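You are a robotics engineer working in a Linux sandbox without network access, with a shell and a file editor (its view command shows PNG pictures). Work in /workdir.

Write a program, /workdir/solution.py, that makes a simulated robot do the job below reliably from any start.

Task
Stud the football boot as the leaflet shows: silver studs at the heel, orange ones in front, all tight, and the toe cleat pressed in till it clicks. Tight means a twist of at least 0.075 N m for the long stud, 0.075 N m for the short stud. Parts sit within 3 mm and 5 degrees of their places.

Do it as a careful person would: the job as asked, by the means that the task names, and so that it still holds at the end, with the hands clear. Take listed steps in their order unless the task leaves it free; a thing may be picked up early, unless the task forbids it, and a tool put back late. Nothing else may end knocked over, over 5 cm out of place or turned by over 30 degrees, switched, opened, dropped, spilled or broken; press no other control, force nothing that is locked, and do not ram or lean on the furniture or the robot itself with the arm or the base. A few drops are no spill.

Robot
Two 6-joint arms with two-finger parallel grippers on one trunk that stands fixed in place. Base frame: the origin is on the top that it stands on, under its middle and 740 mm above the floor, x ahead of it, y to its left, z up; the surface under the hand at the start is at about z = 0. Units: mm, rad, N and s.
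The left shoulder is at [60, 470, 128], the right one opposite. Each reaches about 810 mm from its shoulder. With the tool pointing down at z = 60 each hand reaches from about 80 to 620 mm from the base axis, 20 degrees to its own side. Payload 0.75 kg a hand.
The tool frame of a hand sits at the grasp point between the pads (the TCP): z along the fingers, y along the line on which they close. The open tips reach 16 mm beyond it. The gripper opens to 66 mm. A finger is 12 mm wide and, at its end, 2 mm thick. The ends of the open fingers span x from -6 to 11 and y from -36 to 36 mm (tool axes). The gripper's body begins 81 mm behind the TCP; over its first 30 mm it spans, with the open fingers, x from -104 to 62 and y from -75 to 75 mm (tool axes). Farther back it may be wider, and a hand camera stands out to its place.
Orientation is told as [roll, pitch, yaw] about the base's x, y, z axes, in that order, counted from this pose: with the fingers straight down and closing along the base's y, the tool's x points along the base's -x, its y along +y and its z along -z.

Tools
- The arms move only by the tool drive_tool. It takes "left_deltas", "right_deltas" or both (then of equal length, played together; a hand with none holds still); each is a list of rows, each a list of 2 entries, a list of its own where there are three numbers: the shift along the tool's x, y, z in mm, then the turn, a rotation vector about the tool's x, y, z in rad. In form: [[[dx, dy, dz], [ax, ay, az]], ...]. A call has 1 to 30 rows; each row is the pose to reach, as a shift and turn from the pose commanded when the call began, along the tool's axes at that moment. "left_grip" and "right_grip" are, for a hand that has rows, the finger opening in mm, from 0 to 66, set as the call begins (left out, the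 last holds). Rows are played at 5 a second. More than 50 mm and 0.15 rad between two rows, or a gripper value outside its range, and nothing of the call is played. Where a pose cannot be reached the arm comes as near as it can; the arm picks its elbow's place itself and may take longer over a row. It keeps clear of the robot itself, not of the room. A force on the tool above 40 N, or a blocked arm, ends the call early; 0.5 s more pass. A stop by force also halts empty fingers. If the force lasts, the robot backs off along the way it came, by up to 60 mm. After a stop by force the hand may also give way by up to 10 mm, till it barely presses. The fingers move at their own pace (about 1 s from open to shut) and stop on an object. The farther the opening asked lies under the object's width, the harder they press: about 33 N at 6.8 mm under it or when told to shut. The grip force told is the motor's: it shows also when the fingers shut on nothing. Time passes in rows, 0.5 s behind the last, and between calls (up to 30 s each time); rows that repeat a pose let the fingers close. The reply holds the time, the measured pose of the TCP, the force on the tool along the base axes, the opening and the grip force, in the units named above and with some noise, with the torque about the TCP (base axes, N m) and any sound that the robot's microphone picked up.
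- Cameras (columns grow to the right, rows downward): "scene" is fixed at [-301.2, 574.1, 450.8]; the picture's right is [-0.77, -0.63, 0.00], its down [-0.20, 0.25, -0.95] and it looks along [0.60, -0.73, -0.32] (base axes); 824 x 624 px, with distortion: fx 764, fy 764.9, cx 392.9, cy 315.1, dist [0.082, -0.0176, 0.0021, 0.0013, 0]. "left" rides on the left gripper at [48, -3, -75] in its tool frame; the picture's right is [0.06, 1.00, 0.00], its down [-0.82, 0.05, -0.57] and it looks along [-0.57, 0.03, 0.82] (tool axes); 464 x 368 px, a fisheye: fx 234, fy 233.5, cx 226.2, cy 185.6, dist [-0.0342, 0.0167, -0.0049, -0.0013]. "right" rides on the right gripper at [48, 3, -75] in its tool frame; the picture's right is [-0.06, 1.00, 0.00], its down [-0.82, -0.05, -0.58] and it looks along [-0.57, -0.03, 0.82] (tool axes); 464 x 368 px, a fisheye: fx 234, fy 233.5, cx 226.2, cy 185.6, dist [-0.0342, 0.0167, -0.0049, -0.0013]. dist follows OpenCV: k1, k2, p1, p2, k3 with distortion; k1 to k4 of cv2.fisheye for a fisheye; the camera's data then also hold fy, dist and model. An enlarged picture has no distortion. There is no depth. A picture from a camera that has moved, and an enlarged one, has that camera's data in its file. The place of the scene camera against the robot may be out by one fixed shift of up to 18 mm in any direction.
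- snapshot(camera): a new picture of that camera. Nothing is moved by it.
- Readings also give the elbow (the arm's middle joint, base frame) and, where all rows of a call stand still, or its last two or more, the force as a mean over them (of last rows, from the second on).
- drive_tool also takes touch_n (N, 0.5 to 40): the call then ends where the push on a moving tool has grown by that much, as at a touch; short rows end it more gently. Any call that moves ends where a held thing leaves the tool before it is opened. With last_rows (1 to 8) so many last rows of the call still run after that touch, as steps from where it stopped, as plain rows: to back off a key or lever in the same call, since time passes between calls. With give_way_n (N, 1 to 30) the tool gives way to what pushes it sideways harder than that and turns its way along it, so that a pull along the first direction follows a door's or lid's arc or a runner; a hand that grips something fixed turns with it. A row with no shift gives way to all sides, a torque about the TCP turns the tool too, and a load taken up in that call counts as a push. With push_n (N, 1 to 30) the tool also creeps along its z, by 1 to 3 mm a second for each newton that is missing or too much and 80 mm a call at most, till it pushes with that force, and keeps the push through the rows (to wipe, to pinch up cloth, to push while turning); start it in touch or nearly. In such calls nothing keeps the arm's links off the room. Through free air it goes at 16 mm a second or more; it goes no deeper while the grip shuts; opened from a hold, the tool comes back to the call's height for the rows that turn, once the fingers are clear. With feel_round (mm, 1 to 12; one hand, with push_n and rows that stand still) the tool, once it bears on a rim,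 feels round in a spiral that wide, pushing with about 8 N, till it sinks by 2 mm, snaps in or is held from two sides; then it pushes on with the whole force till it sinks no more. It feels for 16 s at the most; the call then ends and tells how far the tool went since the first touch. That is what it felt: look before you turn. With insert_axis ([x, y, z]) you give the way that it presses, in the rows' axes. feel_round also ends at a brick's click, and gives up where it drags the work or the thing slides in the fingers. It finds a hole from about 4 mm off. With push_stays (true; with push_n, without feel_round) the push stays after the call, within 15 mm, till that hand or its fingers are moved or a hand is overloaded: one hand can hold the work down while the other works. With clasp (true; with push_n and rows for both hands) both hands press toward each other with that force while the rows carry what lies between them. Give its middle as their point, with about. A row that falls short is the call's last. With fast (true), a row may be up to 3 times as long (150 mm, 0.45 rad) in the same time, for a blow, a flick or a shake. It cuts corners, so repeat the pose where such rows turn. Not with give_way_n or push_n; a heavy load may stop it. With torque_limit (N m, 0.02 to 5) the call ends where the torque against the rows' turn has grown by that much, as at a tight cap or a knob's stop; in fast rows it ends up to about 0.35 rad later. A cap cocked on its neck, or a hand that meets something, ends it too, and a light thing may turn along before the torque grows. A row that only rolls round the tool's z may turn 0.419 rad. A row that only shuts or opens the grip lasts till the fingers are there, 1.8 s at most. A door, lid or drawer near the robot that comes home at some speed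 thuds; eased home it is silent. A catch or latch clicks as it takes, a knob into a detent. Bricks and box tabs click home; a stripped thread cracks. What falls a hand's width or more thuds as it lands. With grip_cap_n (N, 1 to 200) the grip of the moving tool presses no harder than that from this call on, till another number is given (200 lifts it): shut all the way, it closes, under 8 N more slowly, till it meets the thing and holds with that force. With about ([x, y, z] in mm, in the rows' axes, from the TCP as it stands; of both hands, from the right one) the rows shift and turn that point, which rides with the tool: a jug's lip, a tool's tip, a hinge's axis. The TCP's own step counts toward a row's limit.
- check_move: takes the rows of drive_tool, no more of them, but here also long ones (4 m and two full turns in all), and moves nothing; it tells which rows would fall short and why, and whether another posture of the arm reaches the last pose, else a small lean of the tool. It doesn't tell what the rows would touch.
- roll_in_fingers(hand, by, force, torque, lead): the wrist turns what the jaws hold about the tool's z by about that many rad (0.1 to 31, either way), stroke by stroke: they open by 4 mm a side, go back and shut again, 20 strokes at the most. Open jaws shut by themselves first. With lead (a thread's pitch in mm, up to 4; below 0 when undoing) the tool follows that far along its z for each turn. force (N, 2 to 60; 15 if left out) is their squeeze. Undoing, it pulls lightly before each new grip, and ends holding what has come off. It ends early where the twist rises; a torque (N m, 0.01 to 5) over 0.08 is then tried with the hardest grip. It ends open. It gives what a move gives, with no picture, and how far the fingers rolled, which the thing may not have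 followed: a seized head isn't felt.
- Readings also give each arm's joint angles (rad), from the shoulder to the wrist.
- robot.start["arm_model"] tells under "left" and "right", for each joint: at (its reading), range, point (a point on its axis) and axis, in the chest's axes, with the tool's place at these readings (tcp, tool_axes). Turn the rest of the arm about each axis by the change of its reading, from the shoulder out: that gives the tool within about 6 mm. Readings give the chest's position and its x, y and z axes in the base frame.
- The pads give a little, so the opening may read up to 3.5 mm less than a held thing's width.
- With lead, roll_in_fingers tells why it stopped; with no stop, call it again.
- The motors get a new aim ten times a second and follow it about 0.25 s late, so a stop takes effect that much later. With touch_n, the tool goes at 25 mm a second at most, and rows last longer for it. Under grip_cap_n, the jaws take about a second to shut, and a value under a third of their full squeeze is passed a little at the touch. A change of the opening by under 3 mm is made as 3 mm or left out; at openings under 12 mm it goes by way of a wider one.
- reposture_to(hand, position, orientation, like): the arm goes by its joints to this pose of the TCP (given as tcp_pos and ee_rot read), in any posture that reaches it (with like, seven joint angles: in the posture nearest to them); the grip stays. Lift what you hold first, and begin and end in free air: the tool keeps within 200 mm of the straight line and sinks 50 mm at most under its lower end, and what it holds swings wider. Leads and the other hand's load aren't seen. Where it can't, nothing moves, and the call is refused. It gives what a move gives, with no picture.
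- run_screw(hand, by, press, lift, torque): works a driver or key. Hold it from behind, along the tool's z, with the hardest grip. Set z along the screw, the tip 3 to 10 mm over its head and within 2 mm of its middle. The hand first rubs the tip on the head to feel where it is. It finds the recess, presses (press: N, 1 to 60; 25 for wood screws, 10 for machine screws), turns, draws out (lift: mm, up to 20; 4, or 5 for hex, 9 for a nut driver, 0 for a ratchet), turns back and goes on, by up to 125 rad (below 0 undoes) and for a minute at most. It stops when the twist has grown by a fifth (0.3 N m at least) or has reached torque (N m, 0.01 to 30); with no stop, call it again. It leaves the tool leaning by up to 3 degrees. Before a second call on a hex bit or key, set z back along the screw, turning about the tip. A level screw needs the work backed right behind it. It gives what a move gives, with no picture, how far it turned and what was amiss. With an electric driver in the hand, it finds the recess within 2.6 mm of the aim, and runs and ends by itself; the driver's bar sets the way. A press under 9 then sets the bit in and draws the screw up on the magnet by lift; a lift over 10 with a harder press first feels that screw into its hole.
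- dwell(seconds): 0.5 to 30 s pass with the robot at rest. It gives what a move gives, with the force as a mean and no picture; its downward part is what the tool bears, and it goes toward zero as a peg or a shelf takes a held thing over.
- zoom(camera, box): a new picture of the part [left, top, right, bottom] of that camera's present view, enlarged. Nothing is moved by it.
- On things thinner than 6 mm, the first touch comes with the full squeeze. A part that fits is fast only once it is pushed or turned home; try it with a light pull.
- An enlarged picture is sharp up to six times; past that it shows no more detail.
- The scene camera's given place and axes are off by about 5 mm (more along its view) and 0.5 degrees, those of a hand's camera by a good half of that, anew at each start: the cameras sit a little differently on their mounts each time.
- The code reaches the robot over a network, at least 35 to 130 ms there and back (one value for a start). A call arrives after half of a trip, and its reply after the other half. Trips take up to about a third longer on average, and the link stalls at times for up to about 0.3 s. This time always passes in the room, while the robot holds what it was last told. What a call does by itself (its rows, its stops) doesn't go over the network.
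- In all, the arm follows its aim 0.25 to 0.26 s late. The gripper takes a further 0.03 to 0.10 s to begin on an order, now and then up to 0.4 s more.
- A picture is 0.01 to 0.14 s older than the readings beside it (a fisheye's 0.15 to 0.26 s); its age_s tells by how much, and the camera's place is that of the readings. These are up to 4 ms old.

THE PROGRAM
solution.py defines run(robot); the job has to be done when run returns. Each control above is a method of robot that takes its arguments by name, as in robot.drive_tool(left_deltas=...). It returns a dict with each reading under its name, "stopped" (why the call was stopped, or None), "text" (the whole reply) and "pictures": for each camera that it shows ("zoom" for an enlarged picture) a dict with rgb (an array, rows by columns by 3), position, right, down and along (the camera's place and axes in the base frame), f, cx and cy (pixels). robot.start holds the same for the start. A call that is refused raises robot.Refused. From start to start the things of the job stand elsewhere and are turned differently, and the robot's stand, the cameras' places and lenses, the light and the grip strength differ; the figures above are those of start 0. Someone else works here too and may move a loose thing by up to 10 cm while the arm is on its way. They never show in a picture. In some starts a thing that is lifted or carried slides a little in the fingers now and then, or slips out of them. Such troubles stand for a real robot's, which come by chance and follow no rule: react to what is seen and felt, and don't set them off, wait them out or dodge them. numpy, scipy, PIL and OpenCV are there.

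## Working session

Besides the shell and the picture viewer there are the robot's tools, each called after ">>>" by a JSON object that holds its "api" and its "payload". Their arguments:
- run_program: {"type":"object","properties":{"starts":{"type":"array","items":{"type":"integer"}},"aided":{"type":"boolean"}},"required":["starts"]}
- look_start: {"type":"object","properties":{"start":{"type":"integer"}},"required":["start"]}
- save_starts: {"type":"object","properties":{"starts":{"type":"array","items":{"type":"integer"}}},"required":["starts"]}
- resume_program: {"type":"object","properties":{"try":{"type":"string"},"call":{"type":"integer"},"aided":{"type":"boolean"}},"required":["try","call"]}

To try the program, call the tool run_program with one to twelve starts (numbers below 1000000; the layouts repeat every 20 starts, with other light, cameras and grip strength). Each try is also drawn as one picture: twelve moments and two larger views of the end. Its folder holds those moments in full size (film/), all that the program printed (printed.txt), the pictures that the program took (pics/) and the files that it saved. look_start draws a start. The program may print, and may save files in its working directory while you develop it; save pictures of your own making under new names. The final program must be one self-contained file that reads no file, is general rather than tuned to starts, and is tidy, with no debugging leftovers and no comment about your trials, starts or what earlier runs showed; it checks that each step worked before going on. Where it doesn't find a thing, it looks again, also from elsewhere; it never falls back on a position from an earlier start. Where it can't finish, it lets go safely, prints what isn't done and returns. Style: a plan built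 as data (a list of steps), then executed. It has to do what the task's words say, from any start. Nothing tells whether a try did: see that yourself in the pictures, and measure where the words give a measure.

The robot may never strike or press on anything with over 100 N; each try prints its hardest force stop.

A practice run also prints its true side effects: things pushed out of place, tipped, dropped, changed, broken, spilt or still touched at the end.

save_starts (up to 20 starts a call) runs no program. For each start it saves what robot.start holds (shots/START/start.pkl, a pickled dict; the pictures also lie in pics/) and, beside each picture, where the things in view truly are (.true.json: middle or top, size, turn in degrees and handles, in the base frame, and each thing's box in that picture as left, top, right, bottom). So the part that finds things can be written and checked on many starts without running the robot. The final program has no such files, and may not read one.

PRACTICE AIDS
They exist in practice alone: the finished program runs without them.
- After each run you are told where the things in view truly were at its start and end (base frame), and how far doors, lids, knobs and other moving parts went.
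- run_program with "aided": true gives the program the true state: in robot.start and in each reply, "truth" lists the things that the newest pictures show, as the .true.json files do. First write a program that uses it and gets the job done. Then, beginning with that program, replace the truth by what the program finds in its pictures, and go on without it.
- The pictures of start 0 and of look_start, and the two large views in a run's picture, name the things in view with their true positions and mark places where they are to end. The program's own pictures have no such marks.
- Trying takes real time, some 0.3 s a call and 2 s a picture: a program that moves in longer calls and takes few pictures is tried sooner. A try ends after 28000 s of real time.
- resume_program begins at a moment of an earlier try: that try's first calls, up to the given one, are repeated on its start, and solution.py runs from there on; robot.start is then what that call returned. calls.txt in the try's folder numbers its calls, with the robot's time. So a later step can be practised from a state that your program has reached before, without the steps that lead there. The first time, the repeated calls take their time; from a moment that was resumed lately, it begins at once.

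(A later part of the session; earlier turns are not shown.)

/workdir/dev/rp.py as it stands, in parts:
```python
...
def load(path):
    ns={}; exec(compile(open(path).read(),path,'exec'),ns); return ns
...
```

```bash
cd /workdir && cat dev/o1.py dev/h2.py dev/mk.sh dev/rp.py dev/ed.py dev/lg.sh; ls runs | tail -30; df -h . | tail -1
```

```text
import sys; sys.path.insert(0,'/workdir/dev')
from rp import *
ns={}; exec(''.join(open(f).read() for f in sorted(glob.glob('/workdir/src/*.py'))),ns); globals().update(ns)
ims=[]
for run,calls,m in (('020_start10',(1,34,17,21),'left'),('020_start13',None,'right')):
    F=Fake(run)
    log=open(f'/workdir/runs/{run}/log.txt').read()
    class R: start=F.start
    h=Hand(R,m); import re
    h.mount[:3,3]=[float(x) for x in re.search(r'calibrate %s True \[(.*)\]'%m,log).group(1).split()]
    if calls is None:
        idx=[i for i,(n,k,r) in enumerate(F.log) if n=='snapshot' and k['camera']==m]
        calls=[min(idx,key=lambda i:abs(F.log[i][2].get(m+'_finger_gap',0)-g)) for g in (11,24)]
    for i in calls:
        r=F.reply(i); pic=Picture(r['pictures'][m]); gap=r[m+'_finger_gap']
        im=np.clip(255*(pic.rgb/255)**0.6,0,255).astype(np.uint8)
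        # rays
        v,u=np.mgrid[0:368:2,0:464:2]; d=(np.stack([u,v],-1)-pic.centre)/pic.focal; a=np.linalg.norm(d,axis=-1,keepdims=True)+1e-9
        th=a.copy()
        for _ in range(8): th=a/np.polyval([*pic.fisheye[::-1],1],np.minimum(th,1.4)**2)
        P=np.concatenate([d/a*np.sin(th),np.cos(th)],-1).reshape(-1,3)*200
        hid=np.any([s.moved(inverse(h.mount)).hides(P,np.zeros(3),0.8) for s in finger_solids(gap)],0).reshape(u.shape).astype(np.uint8)
        cs,_=cv2.findContours(hid,cv2.RETR_LIST,cv2.CHAIN_APPROX_NONE); im=np.ascontiguousarray(im)
        cv2.drawContours(im,[c*2 for c in cs],-1,(255,0,0),1); cv2.putText(im,'%.0f'%gap,(5,18),0,.6,(255,255,0),2); ims.append(im)
sheet(ims,3)


# ================= dev harness
import pickle, traceback, time as _time
np.set_printoptions(precision=2, suppress=True, linewidth=220)
class Rec:
    def __init__(s, robot):
        s.robot = robot; s.start = robot.start; s.Refused = robot.Refused; s.log = [("start", {}, robot.start)]; s.extra = []
    def __getattr__(s, name):
        f = getattr(s.robot, name)
        def g(**kw):
            try: r = f(**kw)
            except s.Refused as e:
                s.log.append((name, kw, {"refused": str(e)})); P("REFUSED", name, e); raise
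            s.log.append((name, kw, r))
            w = words(r)
            if name == "drive_tool" and (r.get("stopped") or w): P("   drive:", w.replace("; the commanded pose is now the measured one", "")[:200])
            return r
        return g
    def save(s):
        def slim(r):
            r = dict(r)
            if "pictures" in r: r["pictures"] = {k: {**v, "rgb": cv2.imencode(".png", np.asarray(v["rgb"]))[1] if False else None} for k, v in r["pictures"].items()}
            return r
        pickle.dump(([s.log[0]] + [(n, k, slim(r)) for n, k, r in s.log[1:]], s.extra), open("log.pkl", "wb"))
def words(r):
    keep = [l for l in r.get("text", "").split("\n") if l.strip() and not l.startswith(("left_", "right_", "chest", "time_s", "left joints", "right joints", "truth", "stops so far"))]
    return " | ".join(keep)
REC = None; LOG = []
def P(*a):
    t = next((r["time_s"] for _, _, r in REC.log[::-1] if "time_s" in r), 0) if REC else 0
    line = "%4d %6.1f " % (len(REC.log) - 1 if REC else 0, t) + " ".join(("%.2f" % x) if isinstance(x, float) else str(x) for x in a)
    LOG.append(line)
def truth(name):
    for _, _, r in REC.log[::-1]:
        if r.get("truth"): return [t for t in r["truth"] if name in t["name"]]
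    return []
def wrapm(cls, name, after=None, before=None):
    f = getattr(cls, name)
    def g(s, *a, **k):
        if before: before(s, *a, **k)
        r = f(s, *a, **k)
        if after: after(s, r, *a, **k)
        return r
    setattr(cls, name, g)
_fit = Picture.match
def _match(s, model, T, spread, bloom=0.7):
    r = _fit(s, model, T, spread, bloom); s.last = (T, r); return r
Picture.match = _match
def _xyz(T): return np.r_[T[:3, 3], np.degrees(heading(T)), np.degrees(np.arccos(min(1, abs(T[2, 2]))))]
wrapm(World, "track", lambda s, r, hand, thing, pic, *a, **k: P("   track", hand.side[0], thing.name, r, "share", float(pic.last[1].share()), "n", len(pic.last[1].met), "step", pic.last[1].step[:3], "pose", _xyz(thing.pose)))
wrapm(World, "find", lambda s, r, hand, thing, pic, *a, **k: P("   find", hand.side[0], thing.name, r, "pose", _xyz(thing.pose)))
def _meas(s, r, hand, part, pic, *a, **k):
    tr = [t for t in truth("") if ("stud" in t["name"] or "cleat" in t["name"]) and t["size"][0] < 50 and np.linalg.norm(np.array(t["centre"]) - part.pose[:3, 3]) < 25]
    P("   measure", part.name, "share", float(r[1]), "step", pic.last[1].step * [1, 1, 1, 57.3, 57.3, 57.3], "local", _xyz(r[0]), "in tool", (inverse(hand.pose) @ part.holder.pose @ r[0])[:3, 3], [(t["centre"], t["yaw"], t["tilt"]) for t in tr])
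wrapm(World, "measure", _meas)
def _st(h): return ("q7", float(h.q[5]), "F", h.reply[h.side + "_wrist_force"], "T", h.reply[h.side + "_wrist_torque"], "gap", h.gap, h.reply[h.side + "_gripper_force"])
wrapm(Hand, "settle", lambda s, r, goal, *a, **k: P("   settle", s.side[0], s.miss(goal)))
wrapm(Hand, "grip", lambda s, r, *a, **k: P("   grip", a, *_st(s)))
wrapm(Hand, "roll", lambda s, r, *a, **k: P("   roll", np.array(a), *_st(s), "tip", apply(s.pose, TIP)))
wrapm(Hand, "calibrate", lambda s, r: P("   calibrate", s.side, r, s.mount[:3, 3]))
wrapm(Job, "route", lambda s, r, part, *a, **k: P("   route", part.name, r and (r[0].side, _xyz(r[1]), r[2])))
for _n in ("insert", "screw", "fetch", "lodge", "press", "inspect", "locate", "recover", "seek"):
    if hasattr(Job, _n): wrapm(Job, _n, before=lambda s, *a, _n=_n, **k: P(_n.upper(), *[getattr(x, "name", getattr(x, "side", "")) for x in a]))
wrapm(Job, "off_seat", lambda s, r, *a: P("   off_seat", np.array(r)))
wrapm(Job, "push", lambda s, r, h, *a: P("   push", r, *_st(h)))
wrapm(Hand, "trim", lambda s, r, goal, **k: P("   trim", s.side[0], s.miss(goal), "sag", s.sag * 1e3, "fr", s.friction))
wrapm(Hand, "renew_aim", lambda s, r: P("   renew", s.side[0], step_of(inverse(s.aim) @ s.arm.forward(s.q)) * [1,1,1,1e3,1e3,1e3]) if REC.log[-1][0] == "reposture_to" else None)
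_si = Setback.__init__
def _sinit(s, *a): _si(s, *a); P("!! SETBACK", *a)
Setback.__init__ = _sinit
_main = globals().get("run")
def run(robot):
    global REC
    REC = Rec(robot); t0 = _time.time()
    try: globals().get("main", _main)(REC)
    except Exception: P(traceback.format_exc()); print(traceback.format_exc()[-600:])
    P("END real", _time.time() - t0)
    open("log.txt", "w").write("\n".join(LOG) + "\n")
    print(LOG[-1])
    REC.save()
#!/bin/bash
cd /workdir && cat src/*.py dev/h2.py $@ > solution.py && python -c "import solution"
import pickle, sys, glob, numpy as np, cv2
sys.path.insert(0,'/workdir/dev')
from replay import overlay, sheet
class Done(BaseException): pass
class Fake:
    class Refused(Exception): pass
    def __init__(s, run):
        s.run=run; s.log,_=pickle.load(open(f'/workdir/runs/{run}/log.pkl','rb')); s.start=s.log[0][2]; s.i=0
        fs=sorted((f for f in glob.glob(f'/workdir/runs/{run}/pics/*.png')),key=lambda f:int(f.split('/')[-1].split('_')[0]))
        idx=[i for i,(n,k,r) in enumerate(s.log) if i and r.get('pictures')]
        s.files=dict(zip(idx,fs[len(fs)-len(idx):]))
    def reply(s,i):
        r=dict(s.log[i][2])
        if 'refused' in r: raise s.Refused(r['refused'])
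        if r.get('pictures') and i:
            r['pictures']={k:{**v,'rgb':cv2.imread(s.files[i])[...,::-1]} for k,v in r['pictures'].items()}
        return r
    def __getattr__(s, name):
        def g(**kw):
            s.i+=1
            if s.i>=len(s.log): raise Done('end')
            n,k,r=s.log[s.i]
            if n!=name: raise Done(f'diverged at {s.i}: {n} vs {name}')
            return s.reply(s.i)
        return g
def load(path):
    ns={}; exec(compile(open(path).read(),path,'exec'),ns); return ns
def replay(run, path=None, show=(), hook=None, scale=1.0, cols=4):
    """replays a run with its own (or another) program; draws the fits of the calls in show"""
    ns=load(path or f'/workdir/runs/{run}/solution.py'); F=Fake(run); ims={}
    P=ns['Picture']; i0=P.__init__; m0=P.match; f0=P.fit
    def init(self,d):
        i0(self,d); self.i=F.i
        if F.i in show: ims[F.i]=overlay(ns,self,None,None,scale,str(F.i))
    def fit(self,model,T,*a,**k):
        r=f0(self,model,T,*a,**k)
        if self.i in show: ims[self.i]=overlay(ns,self,T,r,scale,'%d %.2f'%(self.i,r.share()))
        return r
    def match(self,model,T,*a,**k):
        r=m0(self,model,T,*a,**k)
        if self.i in show: ims[self.i]=overlay(ns,self,T,r,scale,'%d %.2f'%(self.i,r.share()))
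        return r
    P.__init__=init; P.match=match; P.fit=fit
    ns['REC']=ns['Rec'](F)
    if hook: hook(ns,F)
    if show:
        g0=ns['Rec'].__getattr__
        def ga(s,name):
            if F.i>=max(show): raise Done('shown')
            return g0(s,name)
        ns['Rec'].__getattr__=ga
    try: ns.get('main',ns['_main'])(ns['REC'])
    except Done as e: print(e)
    finally:
        if ims: sheet([ims[k] for k in sorted(ims)],cols)
    return ns
if __name__=='__main__':
    run=sys.argv[1]; show=[int(x) for x in sys.argv[2].split(',')]
    ns=replay(run, sys.argv[3] if len(sys.argv)>3 and sys.argv[3]!='-' else None, show, scale=float(sys.argv[4]) if len(sys.argv)>4 else 1.0)
T='/workdir/src/2_things.py'; H='/workdir/src/3_hands.py'; J='/workdir/src/4_job.py'; C='/workdir/src/1_core.py'
def sub(path, old, new):
    s=open(path).read(); assert s.count(old)==1,(path,old[:50],s.count(old)); open(path,'w').write(s.replace(old,new))
def between(path, a, b, new):
    s=open(path).read(); assert s.count(a)==1,(a,s.count(a)); i=s.index(a); j=s.index(b,i) if b else len(s); open(path,'w').write(s[:i]+new+s[j:])
#!/bin/bash
# lg.sh RUN FROM TO [width]
awk -v a=$2 -v b=$3 '$1>=a && $1<=b' /workdir/runs/$1/log.txt | grep -v "drive: stops so far: [0-9]*, the hardest at [0-9]* N$" | sed 's/  */ /g; s/\[ /[/g; s/ \]/]/g' | cut -c1-${4:-200}
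008_start3
008_start4
009_start0
010_start0
010_start1
010_start2
010_start3
010_start4
010_start5
011_start0
012_start0
013_start0
014_start4
015_start0
016_start0
017_start0
018_start0
018_start1
018_start13
018_start18
019_start13
019_start18
020_start10
020_start11
020_start13
020_start18
020_start19
020_start2
020_start5
020_start9
/dev/vda        252G  2.8G   79G   4% /
```

```bash
cd /workdir && python - <<'E'
s=open('dev/o1.py').read()
s=s.replace("    if calls is None:","    def gapat(i): return next(F.log[j][2][m+'_finger_gap'] for j in range(i,-1,-1) if m+'_finger_gap' in F.log[j][2])\n    if calls is None:")
s=s.replace("abs(F.log[i][2].get(m+'_finger_gap',0)-g)","abs(gapat(i)-g)").replace("gap=r[m+'_finger_gap']","gap=gapat(i)")
open('dev/o1.py','w').write(s)
E
python dev/o1.py; ls -la pics/m.png
```

```text
-rw-r--r-- 1 agent agent 1435029 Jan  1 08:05 pics/m.png
```

View /workdir/pics/m.png

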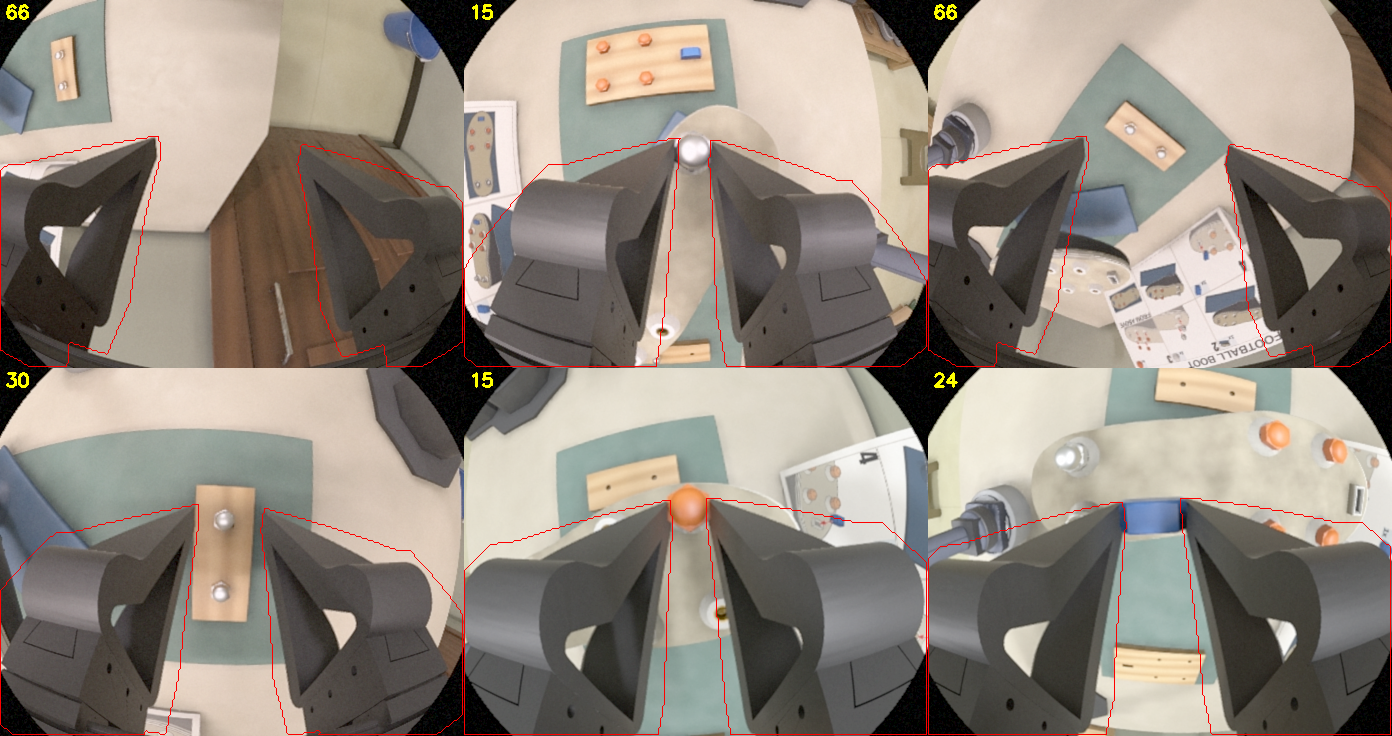

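```bash
cd /workdir && grep -n "SETBACK" runs/020_start19/log.txt | cut -c1-160; grep -c . runs/020_start19/log.txt
```

```text
239: 243  362.0 !! SETBACK stopped in row 3 (right hand): the force on the tool passed its limit at 40 N (the readings are from after the stop); the commanded p
466: 473  727.2 !! SETBACK the orange stud is not where it was
513: 514  772.6 !! SETBACK the orange stud has not gone into its place
617: 622  937.6 !! SETBACK no place for the orange stud is in reach
622: 623  938.9 !! SETBACK no place for the orange stud is in reach
626: 623  938.9 !! SETBACK no place for the orange stud is in reach
630: 623  938.9 !! SETBACK no place for the orange stud is in reach
634: 623  938.9 !! SETBACK no place for the orange stud is in reach
638: 623  938.9 !! SETBACK no place for the orange stud is in reach
656
```

```bash
cd /workdir && dev/lg.sh 020_start19 215 262 230
```

```text
 215 320.4 trim l [0.41 -0.98 1.02] sag [1.14 14.34 7.72 0.44 -1.47 1.32] fr [0.8 1.2 1.09 0.98 0.74 0.93]
 216 321.6 trim l [0.31 -0.88 1.22] sag [1.14 14.34 7.72 0.44 -1.47 1.32] fr [0.8 1.2 1.09 0.98 0.74 0.93]
 216 321.6 settle l [0.31 -0.88 1.22]
 217 322.9 grip (5,) q7 -1.60 F [1.1, 0.4, -0.1] T [0.12, 0.18, -0.04] gap 14.80 29.20
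 219 325.1 drive: stopped in row 3 (left hand): the torque grew by the amount asked
 219 325.1 roll [-1.01 0.03 0. 0.08] q7 -1.58 F [-1.1, -1.0, 2.4] T [0.12, -0.01, -0.06] gap 14.80 29.60 tip [210.09 206.57 166.17]
 220 327.0 roll [-2.62] q7 -2.63 F [0.6, -0.1, -0.2] T [-0.12, -0.11, -0.01] gap 25.80 0.00 tip [210.54 206.2 165.98]
 221 327.0 measure silver stud share 0.94 step [-0.57 1.34 0.03 0.68 -0.03 2.01] local [-97.15 21.14 -0.34 89.38 0.68] in tool [-0.93 1.93 18.94] [([206.0, 201.0, 168.0], -58.0, 0)]
 223 329.9 renew l [-0.1 -0.11 0.09 -0. -0. -0.]
 223 329.9 renew l [-0.1 -0.11 0.09 -0. -0. -0.]
 223 329.9 INSERT orange stud
 223 329.9 off_seat [266.29 -142.85]
 223 329.9 off_seat [255.05 -142.85]
 223 329.9 off_seat [220.27 -142.85]
 223 329.9 route orange stud ('right', array([9.2 , 0. , 16.89, 180. , 28.]), 16.0)
 223 329.9 FETCH orange stud right hand 
 223 329.9 renew l [-0.1 -0.11 0.09 -0. -0. -0.]
 223 329.9 renew l [-0.1 -0.11 0.09 -0. -0. -0.]
 226 338.8 track r kit board True share 1.00 n 301 step [-3.89 -31.94 -18.99] pose [277.32 76.55 -0. 2.21 0.03]
 228 342.0 track r kit board True share 0.99 n 294 step [1.64 0.04 -0.44] pose [277.71 76.68 -0.01 2.27 0.03]
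 230 343.9 track r kit board True share 0.90 n 329 step [0.47 0.38 -0.17] pose [277.65 76.67 -0.01 2.26 0.02]
 231 343.9 measure orange stud share 1.00 step [0.3 0.26 0.06 0.03 0.05 0.01] local [-9.7 -259.74 20.06 0.01 0.06] in tool [-10.83 -0.1 40.79] [([272.0, -190.0, 23.0], -88.0, 0)]
 232 346.1 settle r [0.24 0.25 -0.04]
 233 346.1 measure orange stud share 1.00 step [-0.04 0.1 0.2 0.02 0.02 -0.04] local [-9.74 -259.64 20.27 -0.03 0.03] in tool [0.55 -0.14 19.15] [([272.0, -190.0, 23.0], -88.0, 0)]
 233 346.1 settle r [0.28 0.15 -0.24]
 234 347.9 grip (5.0, 4) q7 0.61 F [-0.4, 0.0, 0.2] T [-0.06, 0.02, 0.04] gap 14.80 28.60
 236 350.7 measure orange stud share 1.00 step [-0.37 -0.02 0.13 -0.02 0.11 -0.13] local [0.57 -0.02 19.29 -179.85 27.89] in tool [0.57 -0.02 19.29] [([274.0, -187.0, 215.0], -88.0, 0)]
 236 350.7 LODGE orange stud 
 239 358.9 track r boot True share 1.00 n 68 step [-2.23 -3.24 0.88] pose [242.41 112.36 162.99 -56.46 0.12]
 241 360.4 measure orange stud share 1.00 step [0.05 0.01 0.01 -0. 0.01 0.01] local [0.54 -0.01 19.26 -179.87 27.88] in tool [0.54 -0.01 19.26] [([278.0, 107.0, 185.0], 138.0, 1)]
 242 360.4 track r boot True share 0.99 n 85 step [-0.43 0.42 0.43] pose [242.03 112.42 163.05 -56.51 0.12]
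 243 362.0 drive: stopped in row 3 (right hand): the force on the tool passed its limit at 40 N (the readings are from after the stop)
 243 362.0 !! SETBACK stopped in row 3 (right hand): the force on the tool passed its limit at 40 N (the readings are from after the stop); the commanded pose is now the measured one
 243 362.0 RECOVER
 244 363.2 grip (37.8,) q7 -0.05 F [-0.6, 0.6, -1.0] T [-0.03, -0.1, -0.01] gap 37.80 0.00
 246 365.9 renew r [-1.6 -0.8 2.75 -1.54 -8.97 -1.17]
 246 365.9 renew r [-1.6 -0.8 2.75 -1.54 -8.97 -1.17]
 246 365.9 INSERT orange stud
 246 365.9 LODGE orange stud 
 246 365.9 renew r [-1.6 -0.8 2.75 -1.54 -8.97 -1.17]
 246 365.9 renew r [-1.6 -0.8 2.75 -1.54 -8.97 -1.17]
 248 367.1 track r boot True share 0.94 n 70 step [0.25 0.92 0.67] pose [242.6 112.69 163.09 -56.16 0.12]
 250 368.9 measure orange stud share 1.00 step [1.05 -0.01 0.18 -0.01 0.98 -0.25] local [-0.3 -0.02 18.61 -179.59 26.9] in tool [-0.3 -0.02 18.61] [([278.0, 108.0, 187.0], 138.0, 2)]
 251 368.9 track r boot True share 0.95 n 85 step [0.48 -0.41 0.09] pose [242.41 112.4 163.13 -56.2 0.11]
 253 371.5 trim r [0.55 1.25 4.46] sag [-0.97 23.48 8.24 3. -1.25 -0.82] fr [0.9 1. 0.93 0.52 1.09 1.1]
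 254 372.7 trim r [-0.32 -0.58 0.57] sag [-1.04 23.65 6.62 3.67 1.47 0.64] fr [0.9 1. 1.04 0.52 1.42 1.1]
 255 373.8 trim r [-0.09 0.67 -1.94] sag [-0.67 22.59 12.01 2.79 -4.34 1.41] fr [0.9 1. 0.67 0.52 0.71 1.27]
 256 375.0 trim r [-0.52 -1. -1.35] sag [-0.67 22.26 13.79 3.32 -3.27 0.35] fr [0.9 1. 0.79 0.52 0.57 1.27]
 256 375.0 settle r [-0.52 -1. -1.35]
 257 375.0 track r boot True share 0.94 n 99 step [-0.2 0.26 0.16] pose [242.72 112.44 163.08 -56.18 0.12]
 257 375.0 off_seat [1.44 8.66]
 258 376.3 trim r [0.2 0.31 -1.83] sag [-0.52 22.45 16.35 2.45 -6.04 2.09] fr [0.9 1. 0.97 0.52 0.5 0.89]
 259 377.5 trim r [0.41 0.64 1.41] sag [-0.74 23.33 13.04 2.73 -5.01 1.26] fr [0.9 1. 0.74 0.52 0.5 0.7]
 260 378.7 trim r [-0.31 -1.24 2.39] sag [-0.72 22.67 10.16 2.81 -0.03 0.72] fr [0.9 1. 0.94 0.52 0.5 0.82]
 261 379.9 trim r [0.22 -0.61 2.24] sag [-0.65 22.65 6.82 1.93 3.69 0.6] fr [0.9 1. 1.18 0.52 0.96 0.85]
 262 381.2 trim r [0.33 -0.01 -0.16] sag [-0.75 22.93 6.6 1.54 3.68 1.75] fr [0.9 1. 1.19 0.52 0.96 0.59]
 262 381.2 settle r [0.33 -0.01 -0.16]
```

```bash
cd /workdir && dev/lg.sh 020_start19 455 530 230; dev/lg.sh 020_start19 600 624 230
```

```text
 455 699.4 measure orange stud share 0.89 step [0.07 0.02 0.08 0.34 0.06 2.49] local [71.22 27.76 0.04 14.95 0.35] in tool [0.21 1.41 17.42] [([306.0, 66.0, 166.0], -132.0, 0)]
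 456 700.7 trim l [0.44 -0.84 1.3] sag [1.24 23.02 4.86 -0.08 -0.68 0.8] fr [1.4 1.1 0.9 0.54 0.58 1.31]
 457 701.9 trim l [0.78 -0.1 1.14] sag [1.24 23.02 4.86 -0.08 -0.68 0.8] fr [1.4 1.1 0.9 0.54 0.58 1.31]
 458 703.0 trim l [-0.36 0.06 0.92] sag [1.24 23.02 4.86 -0.08 -0.68 0.8] fr [1.4 1.1 0.9 0.54 0.58 1.31]
 458 703.0 settle l [-0.36 0.06 0.92]
 459 704.2 grip (5,) q7 -2.38 F [0.9, -2.4, 0.8] T [-0.06, -0.17, -0.01] gap 14.80 29.40
 461 706.4 drive: stopped in row 4 (left hand): the torque grew by the amount asked
 461 706.4 roll [-1.78 0.03 0. 0.08] q7 -2.35 F [3.1, -5.7, 7.7] T [0.11, 0.08, -0.1] gap 14.80 29.40 tip [307.59 69.23 165.97]
 462 708.0 roll [-2.35] q7 -2.36 F [-1.4, 1.2, -2.4] T [-0.09, -0.16, 0.01] gap 25.80 0.00 tip [307.6 69.22 165.97]
 463 708.0 measure orange stud share 0.89 step [0.06 -0.1 0.02 0.33 0.05 1.5] local [71.3 27.68 0.06 14.67 0.33] in tool [-0.23 0.11 18.97] [([307.0, 66.0, 166.0], -132.0, 0)]
 465 710.9 renew l [-0.14 -0.35 1.58 -4. -4. -0.14]
 465 710.9 renew l [-0.14 -0.35 1.58 -4. -4. -0.14]
 465 710.9 INSERT orange stud
 465 710.9 off_seat [167. -142.5]
 465 710.9 route orange stud ('left', array([-2.95, 5.11, 17.65, -60. , 15.]), 16.0)
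 465 710.9 FETCH orange stud left hand 
 465 710.9 renew l [-0.14 -0.35 1.58 -4. -4. -0.14]
 465 710.9 renew l [-0.14 -0.35 1.58 -4. -4. -0.14]
 468 723.0 track l kit board True share 0.96 n 289 step [-2.21 1.72 0.54] pose [275.66 74.5 -0.06 2.6 0.02]
 470 725.2 track l kit board True share 0.97 n 297 step [-1.18 0.44 -6.77] pose [275.17 75.48 -0.07 2.68 0.03]
 472 727.2 track l kit board True share 0.99 n 289 step [-0.82 0.73 1.92] pose [275.15 76.34 -0.06 2.71 0.04]
 473 727.2 measure orange stud share 0.48 step [-0.34 0.09 0.26 0.7 -0.46 0.89] local [-10.34 -204.91 20.26 0.89 0.84] in tool [-1.43 0.85 29.44] [([270.0, -135.0, 23.0], -88.0, 0)]
 473 727.2 !! SETBACK the orange stud is not where it was
 473 727.2 RECOVER
 474 730.4 INSERT orange stud
 474 730.4 off_seat [165.9 -142.24]
 474 730.4 route orange stud ('left', array([-2.95, 5.11, 17.65, -60. , 15.]), 16.0)
 474 730.4 FETCH orange stud left hand 
 476 731.9 track l kit board True share 0.96 n 293 step [0.98 -1.86 0.06] pose [275.36 76.25 -0.06 2.67 0.04]
 478 734.0 track l kit board True share 0.96 n 304 step [-0.78 0.14 1.21] pose [274.93 76.06 -0.06 2.61 0.04]
 480 735.9 track l kit board True share 1.00 n 297 step [-0.67 0.25 3.45] pose [275.14 75.84 -0.05 2.6 0.04]
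 481 735.9 measure orange stud share 1.00 step [-0.29 -0.39 -0.6 0.15 0.04 0.09] local [-10.29 -205.39 19.4 0.09 0.15] in tool [-6.5 -1.18 45.3] [([270.0, -135.0, 23.0], -88.0, 0)]
 483 739.1 trim l [-0.01 0.79 -3.19] sag [-0.09 38.67 -4.8 0.33 6.65 2.98] fr [0.82 1.05 0.66 0.5 1.12 0.81]
 484 740.2 trim l [-0.09 0.97 -1.69] sag [-0.28 37.37 0.08 0.37 3.97 1.91] fr [0.82 1.05 1. 0.5 1.45 0.57]
 485 741.4 trim l [0.12 -0. 1.11] sag [-0.52 37.12 -1.07 0.88 5.24 1.24] fr [0.82 1.05 0.92 0.5 1.3 0.72]
 485 741.4 settle l [0.12 -0. 1.11]
 486 741.4 measure orange stud share 0.95 step [0.21 -0.27 -1.64 0.09 0.11 -0.09] local [-10.08 -205.66 17.76 -0. 0.14] in tool [0.66 0.04 21.3] [([270.0, -135.0, 23.0], -88.0, 0)]
 487 742.7 trim l [-0.06 0.45 -1.06] sag [-0.6 37.4 -0.21 0.92 5.07 -0.25] fr [0.82 1.05 0.86 0.5 1.28 1.05]
 487 742.7 settle l [-0.06 0.45 -1.06]
 488 744.4 grip (5.0, 4) q7 2.91 F [3.0, -9.2, 0.1] T [0.17, -0.02, 0.01] gap 14.80 29.40
 490 747.2 measure orange stud share 1.00 step [-0.04 0.02 0.15 0.4 0.07 0.1] local [1.14 0.03 18.43 -60.97 15.38] in tool [1.14 0.03 18.43] [([251.0, -75.0, 223.0], -88.0, 1)]
 490 747.2 LODGE orange stud 
 493 757.9 track l boot True share 0.94 n 196 step [0.31 2.23 0.34] pose [246.22 113.54 162.98 -55.53 0.27]
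 495 759.7 measure orange stud share 0.98 step [-0.02 0.01 0.02 0.26 0.22 0.01] local [1.13 0.04 18.41 -61.03 15.72] in tool [1.13 0.04 18.41] [([231.0, 74.0, 192.0], -161.0, 0)]
 496 759.7 track l boot True share 0.88 n 218 step [-0.36 0.06 0.45] pose [246.81 113.44 163. -55.6 0.29]
 498 762.6 trim l [-0.64 0.6 -0.3] sag [-0.59 22.79 5.92 -0.82 0.74 2.81] fr [0.59 0.98 1.14 0.57 1.5 0.84]
 499 763.8 trim l [0.55 -1.24 0.32] sag [0.14 23.25 4.73 -1.88 -0.87 1.68] fr [0.59 0.98 1.06 0.57 1.3 0.59]
 500 765.0 trim l [-1.12 1.7 -1.27] sag [0.25 22.81 7.07 -2.02 0.67 0.82] fr [0.59 0.98 0.89 0.57 1.11 0.79]
 501 766.1 trim l [0.75 -1.39 1.71] sag [0. 22.6 5.1 -1.29 -0.43 0.47] fr [0.59 0.98 0.76 0.57 0.98 0.86]
 501 766.1 settle l [0.75 -1.39 1.71]
 502 766.1 track l boot True share 0.86 n 229 step [0.07 0.26 0.11] pose [247.15 113.6 162.99 -55.6 0.28]
 502 766.1 off_seat [1.42 11.61]
 503 767.4 trim l [-0.87 0.62 -1.29] sag [0.24 22.62 7.02 -0.86 -0.56 0.53] fr [0.66 0.98 0.62 0.57 0.99 0.85]
 504 768.6 trim l [-0.07 0.47 0.09] sag [-0.24 22.36 7.32 -0.29 0.1 1.56] fr [0.53 0.98 0.65 0.57 0.99 0.85]
 504 768.6 settle l [-0.07 0.47 0.09]
 505 768.6 track l boot True share 0.82 n 239 step [-0.1 0.14 0.07] pose [247.55 113.75 162.97 -55.64 0.27]
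 505 768.6 off_seat [0.37 9.98]
 506 769.9 trim l [-0.27 -0.15 1.91] sag [-0.24 22.36 7.32 -0.29 0.1 1.56] fr [0.53 0.98 0.65 0.57 0.99 0.85]
 507 769.9 track l boot True share 0.82 n 242 step [0.21 -0.35 -0.05] pose [247.68 113.67 162.96 -55.61 0.27]
 508 769.9 measure orange stud share 1.00 step [-0. 0.01 0.13 0.16 0.17 0.14] local [1.15 0.04 18.28 -61.21 15.94] in tool [1.15 0.04 18.28] [([230.0, 74.0, 172.0], -161.0, 0)]
 508 769.9 off_seat [0.34 6.55]
 509 771.3 trim l [-0.08 0.27 2.17] sag [-0.24 22.36 7.32 -0.29 0.1 1.56] fr [0.53 0.98 0.65 0.57 0.99 0.85]
 510 771.3 track l boot True share 0.80 n 243 step [-0.13 -0.02 0.16] pose [247.79 113.81 162.95 -55.62 0.26]
 511 771.3 measure orange stud share 1.00 step [0. -0.01 0.21 0.38 0.28 0.02] local [1.22 0.04 18.08 -61.3 16.41] in tool [1.22 0.04 18.08] [([230.0, 74.0, 172.0], -161.0, 0)]
 511 771.3 off_seat [0.2 6.66]
 512 772.6 trim l [-0.04 0.13 1.6] sag [-0.24 22.36 7.32 -0.29 0.1 1.56] fr [0.53 0.98 0.65 0.57 0.99 0.85]
 513 772.6 track l boot True share 0.84 n 245 step [-0.05 -0.02 0.08] pose [247.88 113.91 162.94 -55.62 0.26]
 514 772.6 measure orange stud share 1.00 step [0.01 -0. 0.11 0.17 0.13 0.01] local [1.26 0.03 17.98 -61.34 16.62] in tool [1.26 0.03 17.98] [([230.0, 74.0, 172.0], -161.0, 0)]
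 514 772.6 off_seat [0.13 6.07]
 514 772.6 !! SETBACK the orange stud has not gone into its place
 514 772.6 RECOVER
 515 774.8 INSERT orange stud
 515 774.8 LODGE orange stud 
 517 776.1 track l boot True share 0.92 n 202 step [-0.46 -0.02 0.03] pose [247.84 113.67 162.97 -55.67 0.29]
 519 777.9 measure orange stud share 1.00 step [-0.01 0.01 -0.15 -0.13 -0.1 0.05] local [1.2 0.04 18.12 -61.36 16.45] in tool [1.2 0.04 18.12] [([230.0, 73.0, 191.0], -161.0, 2)]
 520 777.9 track l boot True share 0.90 n 217 step [-0.07 0.01 -0.01] pose [247.63 113.7 162.98 -55.59 0.3]
 522 780.9 trim l [0.38 0.31 0.07] sag [-0.56 19.49 8.21 -1.21 -1.07 0.84] fr [1.13 0.92 0.96 0.69 1.25 1.23]
 522 780.9 settle l [0.38 0.31 0.07]
 523 780.9 track l boot True share 0.89 n 240 step [-0.06 -0.32 -0.05] pose [247.83 113.71 162.97 -55.62 0.29]
 523 780.9 off_seat [0.78 10.12]
 524 782.2 trim l [-0.39 -0.17 0.66] sag [-0.56 19.49 8.21 -1.21 -1.07 0.84] fr [1.13 0.92 0.96 0.69 1.25 1.23]
 525 782.2 track l boot True share 0.84 n 243 step [0.29 -0.34 0.29] pose [247.85 113.53 162.97 -55.57 0.29]
 526 782.2 measure orange stud share 1.00 step [-0.11 0.19 -0.05 0.76 0.46 0.07] local [0.98 0.04 18.11 -61.55 17.34] in tool [0.98 0.04 18.11] [([230.0, 73.0, 171.0], -161.0, 0)]
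 526 782.2 off_seat [0.53 4.8]
 527 783.8 grip (28.0,) q7 -1.80 F [-0.9, 0.9, -1.5] T [-0.05, 0.03, 0.02] gap 27.80 0.10
 528 785.8 SCREW orange stud
 530 787.5 track l boot True share 0.93 n 242 step [-0.43 -0.22 0.57] pose [247.5 113.64 162.93 -55.57 0.27]
 600 900.7 trim l [1.01 -0.57 1.98] sag [0.99 21.65 6.74 0.51 -4.11 -2.59] fr [1.5 1.06 0.74 1.22 0.99 0.98]
 601 901.8 trim l [0.44 -1.53 2.08] sag [0.99 21.65 6.74 0.51 -4.11 -2.59] fr [1.5 1.06 0.74 1.22 0.99 0.98]
 601 901.8 settle l [0.44 -1.53 2.08]
 602 903.0 grip (5,) q7 -1.73 F [1.5, -2.7, 0.6] T [0.14, 0.09, -0.05] gap 14.80 28.60
 604 905.1 drive: stopped in row 4 (left hand): the torque grew by the amount asked
 604 905.1 roll [-1.13 0.03 0. 0.08] q7 -1.70 F [1.5, -1.8, 1.5] T [-0.04, -0.03, -0.12] gap 14.80 28.50 tip [234.19 77.88 166.75]
 605 907.1 roll [-2.75] q7 -2.75 F [1.8, -3.3, 2.1] T [0.17, 0.11, 0.0] gap 25.80 0.00 tip [233.82 77.78 166.6]
 606 907.1 measure orange stud share 0.84 step [-0.97 -1.08 0.08 0.2 0.33 1.88] local [20.92 -31.75 0.05 -30.54 0.39] in tool [-0.8 0.53 19.79] [([230.0, 74.0, 166.0], -177.0, 0)]
 608 910.1 renew l [0.48 -0.54 1.09 0.04 0.05 -1.]
 608 910.1 renew l [0.48 -0.54 1.09 0.04 0.05 -1.]
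 608 910.1 INSERT orange stud
 608 910.1 route orange stud ('right', array([-0.37, 0. , 18.36, -0. , 8.]), 16.0)
 608 910.1 FETCH orange stud right hand 
 608 910.1 renew l [0.48 -0.54 1.09 0.04 0.05 -1.]
 608 910.1 renew l [0.48 -0.54 1.09 0.04 0.05 -1.]
 612 927.0 track r kit board True share 0.99 n 250 step [2.3 1.64 1.36] pose [275.31 75.36 -0.07 2.3 0.04]
 614 929.1 track r kit board True share 1.00 n 224 step [0.56 0.25 0.67] pose [275.11 74.59 -0.07 2.3 0.04]
 616 931.0 track r kit board True share 0.96 n 224 step [0.59 0.81 0.51] pose [275.21 74.68 -0.08 2.31 0.04]
 617 931.0 measure orange stud share 1.00 step [-0.4 -0.21 -0.04 -0.05 0.03 -0.01] local [44.6 -205.21 19.96 -0.01 0.06] in tool [5.6 0.13 44.14] [([325.0, -133.0, 23.0], -88.0, 0)]
 618 933.0 settle r [-0.11 -0.37 1.06]
 619 933.0 measure orange stud share 0.88 step [-0.04 -0.13 -0.03 -0.05 0.06 -0.11] local [44.56 -205.34 19.93 -0.13 0.08] in tool [3.16 -0.22 19.19] [([325.0, -133.0, 23.0], -88.0, 0)]
 619 933.0 settle r [-0.07 -0.25 1.08]
 620 934.9 grip (5.0, 4) q7 -2.34 F [-2.5, -1.4, 0.5] T [-0.03, -0.01, -0.01] gap 14.80 29.20
 622 937.6 measure orange stud share 0.89 step [0.27 0.02 -1.23 -0.03 3.06 -0.07] local [3.36 -0.02 19.31 0.07 4.95] in tool [3.36 -0.02 19.31] [([327.0, -134.0, 212.0], -88.0, 0)]
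 622 937.6 LODGE orange stud 
 622 937.6 !! SETBACK no place for the orange stud is in reach
 622 937.6 RECOVER
 623 938.9 grip (37.8,) q7 -0.04 F [2.0, 0.7, 0.5] T [-0.08, -0.12, -0.02] gap 37.80 0.00
 623 938.9 INSERT orange stud
 623 938.9 LODGE orange stud 
 623 938.9 !! SETBACK no place for the orange stud is in reach
 623 938.9 RECOVER
 623 938.9 INSERT orange stud
 623 938.9 LODGE orange stud 
 623 938.9 !! SETBACK no place for the orange stud is in reach
 623 938.9 RECOVER
 623 938.9 INSERT orange stud
 623 938.9 LODGE orange stud 
 623 938.9 !! SETBACK no place for the orange stud is in reach
 623 938.9 RECOVER
 623 938.9 INSERT orange stud
 623 938.9 LODGE orange stud 
 623 938.9 !! SETBACK no place for the orange stud is in reach
 623 938.9 RECOVER
 623 938.9 INSERT orange stud
 623 938.9 LODGE orange stud 
 623 938.9 !! SETBACK no place for the orange stud is in reach
 623 938.9 RECOVER
 623 938.9 LODGE orange stud 
```

```bash
cd /workdir && python - <<'E'
import pickle,numpy as np
np.set_printoptions(precision=2,suppress=True,linewidth=200)
log,_=pickle.load(open('runs/020_start19/log.pkl','rb'))
for i in (240,243,244,249,252):
    n,k,r=log[i]
    print(i,n,np.array(k.get('right_deltas',[])).reshape(-1,6)[[0,-1]] if 'right_deltas' in k else k)
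    print('  ',{a:r[a] for a in r if a.startswith('right_') or a=='left_tcp_pos' or a=='left_elbow'})
print(log[243][2]['text'][:900])
E
ls runs/020_start19/film; sed -n 1,3p runs/020_start19/printed.txt | cut -c1-300
```

```text
240 drive_tool [[ -8.15  -1.53   7.58   0.01   0.02   0.01]
 [-10.21  -2.27  16.5    0.01   0.01   0.01]]
   {'left_tcp_pos': [328.7, 439.6, 272.0], 'left_elbow': [28.1, 472.0, 431.9], 'right_tcp_pos': [277.6, 94.0, 196.0], 'right_ee_rot': [0.042, 0.454, -2.32], 'right_wrist_force': [1.9, 7.6, 2.1], 'right_wrist_torque': [-0.17, 0.07, -0.04], 'right_finger_gap': 14.8, 'right_gripper_force': 28.5, 'right_joint angles': [1.279, 0.663, 0.0, 0.749, -0.239, 1.34, -2.667], 'right_elbow': [127.0, -248.1, 327.9]}
243 drive_tool [[-2.21 -0.18  1.22  0.01  0.02  0.  ]
 [-5.08 -0.82 11.57  0.    0.01 -0.  ]]
   {'left_tcp_pos': [328.7, 439.6, 272.0], 'left_elbow': [28.1, 472.0, 431.9], 'right_tcp_pos': [278.3, 94.7, 181.5], 'right_ee_rot': [0.043, 0.461, -2.314], 'right_wrist_force': [0.1, -1.3, -2.0], 'right_wrist_torque': [0.12, -0.07, 0.04], 'right_finger_gap': 14.8, 'right_gripper_force': 28.2, 'right_joint angles': [1.279, 0.651, 0.0, 0.822, -0.248, 1.276, -2.655], 'right_elbow': [125.9, -251.1, 331.0]}
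244 drive_tool {'left_deltas': [[[0.0, 0.0, 0.0], [0.0, 0.0, 0.0]], [[0.0, 0.0, 0.0], [0.0, 0.0, 0.0]]], 'left_grip': 37.8}
   {'left_tcp_pos': [328.7, 439.6, 272.1], 'left_elbow': [28.1, 472.0, 431.9], 'right_tcp_pos': [278.2, 94.7, 181.5], 'right_ee_rot': [0.043, 0.461, -2.314], 'right_wrist_force': [0.7, -0.8, -1.4], 'right_mean force': [-0.19, -0.78, -1.99], 'right_wrist_torque': [0.1, -0.08, 0.09], 'right_finger_gap': 14.8, 'right_gripper_force': 28.5, 'right_joint angles': [1.279, 0.651, 0.0, 0.822, -0.248, 1.276, -2.655], 'right_elbow': [125.9, -251.1, 331.0]}
249 drive_tool [[-1.39  2.53  0.92  0.01  0.02  0.  ]
 [-9.16  0.31 22.09  0.    0.   -0.01]]
   {'left_tcp_pos': [328.8, 439.5, 272.3], 'left_elbow': [28.1, 472.0, 431.9], 'right_tcp_pos': [278.3, 95.5, 197.2], 'right_ee_rot': [0.04, 0.459, -2.311], 'right_wrist_force': [-0.6, -1.7, -2.8], 'right_wrist_torque': [0.08, -0.02, 0.03], 'right_finger_gap': 14.8, 'right_gripper_force': 28.3, 'right_joint angles': [1.278, 0.668, 0.0, 0.738, -0.236, 1.339, -2.679], 'right_elbow': [127.0, -247.0, 327.3]}
252 drive_tool [[-12.77  -0.03  28.59  -0.01  -0.04  -0.01]
 [ -5.52   0.11  12.25  -0.    -0.01  -0.  ]]
   {'left_tcp_pos': [328.8, 439.5, 272.4], 'left_elbow': [28.1, 472.0, 431.9], 'right_tcp_pos': [279.3, 94.5, 186.4], 'right_ee_rot': [0.042, 0.443, -2.309], 'right_wrist_force': [-2.3, -4.1, -2.3], 'right_wrist_torque': [-0.06, 0.09, 0.01], 'right_finger_gap': 14.8, 'right_gripper_force': 28.1, 'right_joint angles': [1.272, 0.667, 0.0, 0.771, -0.23, 1.319, -2.679], 'right_elbow': [128.0, -248.1, 327.1]}
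time_s: 362.0
left_tcp_pos: [328.7, 439.6, 272.0]
left_ee_rot: [-0.058, -0.021, -0.024]
left_wrist_force: [1.0, 0.4, 1.1]
left_wrist_torque: [0.01, 0.14, -0.01]
left_finger_gap: 25.8
left_gripper_force: 0.0
left_joint angles: [0.07, -0.3, 0.0, 1.74, 0.058, 1.679, 0.052]
left_elbow: [28.1, 472.0, 431.9]
right_tcp_pos: [278.3, 94.7, 181.5]
right_ee_rot: [0.043, 0.461, -2.314]
right_wrist_force: [0.1, -1.3, -2.0]
right_wrist_torque: [0.12, -0.07, 0.04]
right_finger_gap: 14.8
right_gripper_force: 28.2
right_joint angles: [1.279, 0.651, 0.0, 0.822, -0.248, 1.276, -2.655]
right_elbow: [125.9, -251.1, 331.0]
right joints allow a turn about the tool's z of: [5.585, -0.349]
chest position: [0.0, 0.1, 128.1]
chest axes: [[1.0, 0.0, 0.0], [0.0, 1.0, 0.0], [0.0, 0.0, 1.0]]
stops so far: 1, the hardest at 40 N
stopped in row 3 (right hand): the force on the tool passed its limit at 40 N (the readings
00_0s.png
01_39s.png
02_75s.png
03_114s.png
04_160s.png
05_239s.png
06_303s.png
07_422s.png
08_584s.png
09_723s.png
10_846s.png
11_962s.png
insert orange stud: stopped in row 3 (right hand): the force on the tool passed its limit at 40 N (the readings are from after the stop); the commanded pose is now the measured one
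insert orange stud: the orange stud is not where it was
insert orange stud: the orange stud has not gone into its place
```

```bash
cd /workdir && python dev/rp.py 020_start19 242,251,505,513,473,486 - 1.0
```

```text
insert orange stud: stopped in row 3 (right hand): the force on the tool passed its limit at 40 N (the readings are from after the stop); the commanded pose is now the measured one
insert orange stud: the orange stud is not where it was
shown
```

View /workdir/pics/m.png

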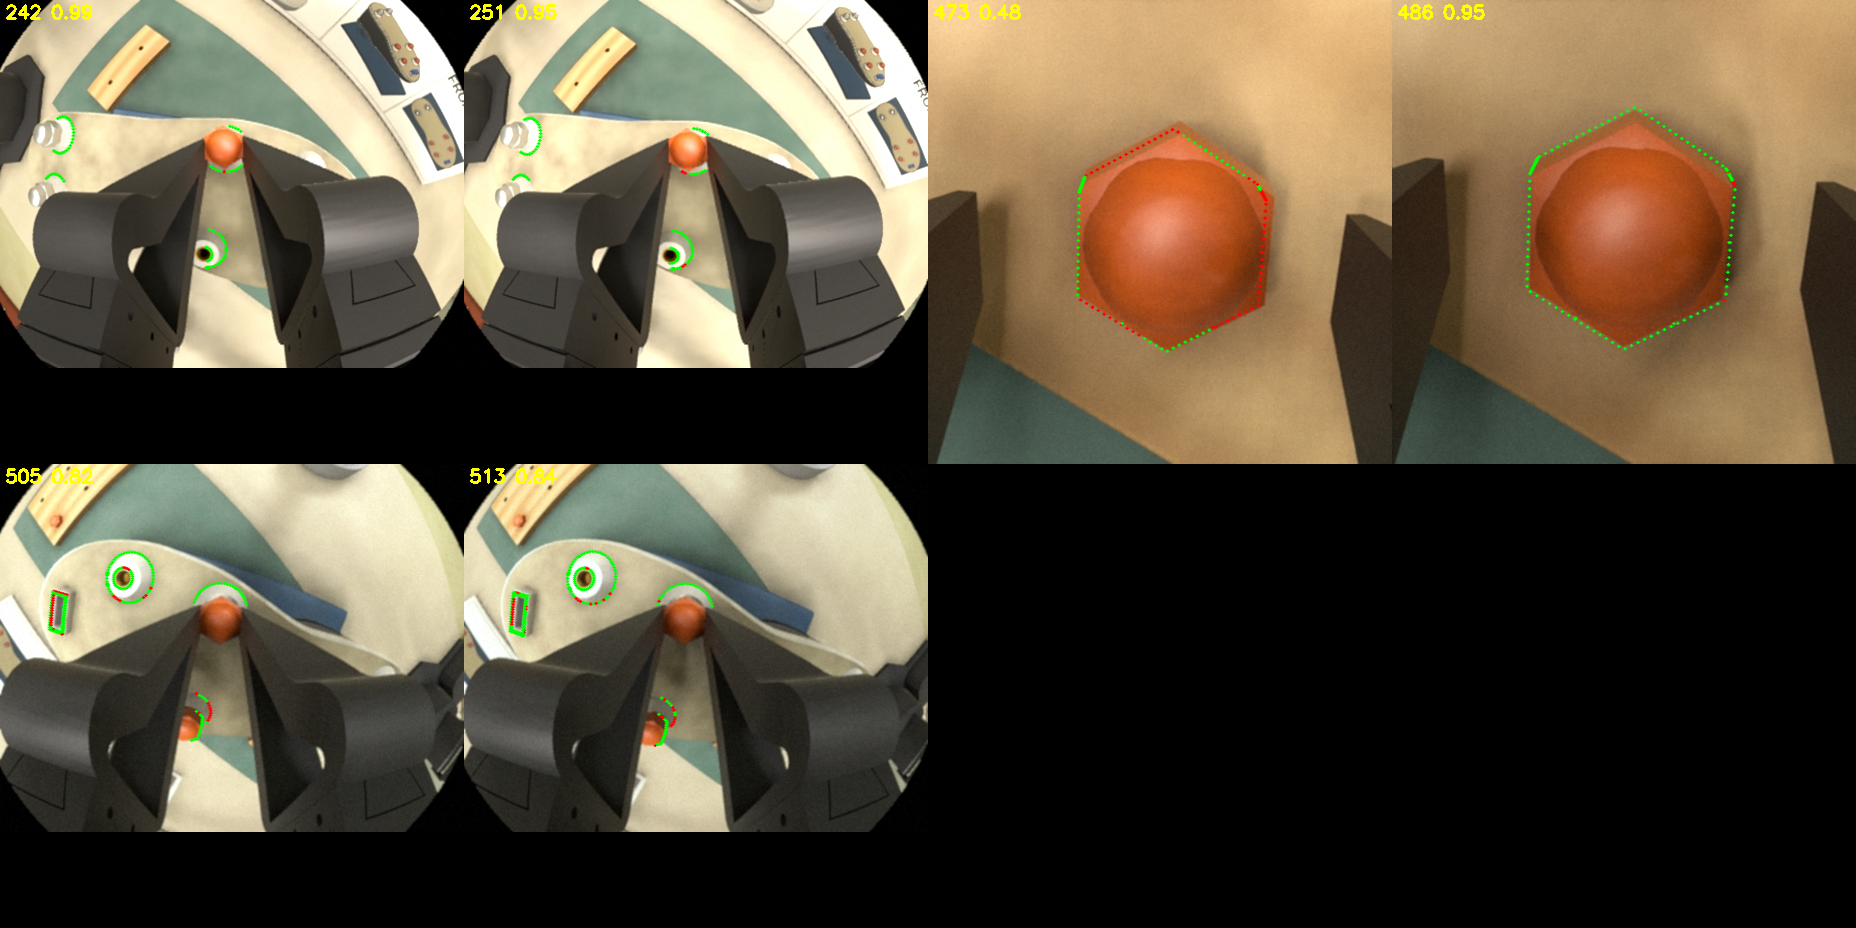

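```bash
cd /workdir && for s in 9 10 11 13 18 2 5; do echo "== $s"; grep "SETBACK" runs/020_start$s/log.txt | cut -c1-100 | head -14; done
```

```text
== 9
 335  513.0 !! SETBACK the orange stud does not stand in its seat
== 10
  34   34.6 !! SETBACK the boot is not where it was
 174  255.3 !! SETBACK the silver stud has not gone into its place
 421  640.3 !! SETBACK the orange stud has not gone into its place
 518  785.9 !! SETBACK the orange stud is not gripped by its flats
== 11
 258  396.9 !! SETBACK the orange stud has not gone into its place
 276  409.8 !! SETBACK the orange stud has not gone into its place
 293  420.8 !! SETBACK the orange stud has not gone into its place
 412  590.8 !! SETBACK the orange stud has not gone into its place
 430  603.3 !! SETBACK the orange stud has not gone into its place
 544  771.7 !! SETBACK the orange stud has not gone into its place
== 13
== 18
 271  413.6 !! SETBACK the orange stud has not gone into its place
 760 1127.4 !! SETBACK the toe cleat is not home
 775 1147.8 !! SETBACK the toe cleat does not click
 787 1163.0 !! SETBACK the toe cleat does not click
 800 1179.5 !! SETBACK the toe cleat does not click
 813 1196.0 !! SETBACK the toe cleat does not click
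 824 1210.0 !! SETBACK the toe cleat does not click
 835 1224.2 !! SETBACK the toe cleat does not click
== 2
 150  214.8 !! SETBACK the silver stud has not gone into its place
 278  402.0 !! SETBACK the orange stud has not gone into its place
 307  439.7 !! SETBACK the orange stud does not stand in its seat
 313  444.9 !! SETBACK the orange stud does not stand in its seat
 319  450.2 !! SETBACK the orange stud does not stand in its seat
 325  455.5 !! SETBACK the orange stud does not stand in its seat
 331  461.0 !! SETBACK the orange stud does not stand in its seat
 337  466.3 !! SETBACK the orange stud does not stand in its seat
== 5
 147  234.8 !! SETBACK the boot is not where it was
 156  253.0 !! SETBACK the boot is not where it was
 164  270.1 !! SETBACK the boot is not where it was
 172  287.1 !! SETBACK the boot is not where it was
 180  304.2 !! SETBACK the boot is not where it was
 188  321.3 !! SETBACK the boot is not where it was
```

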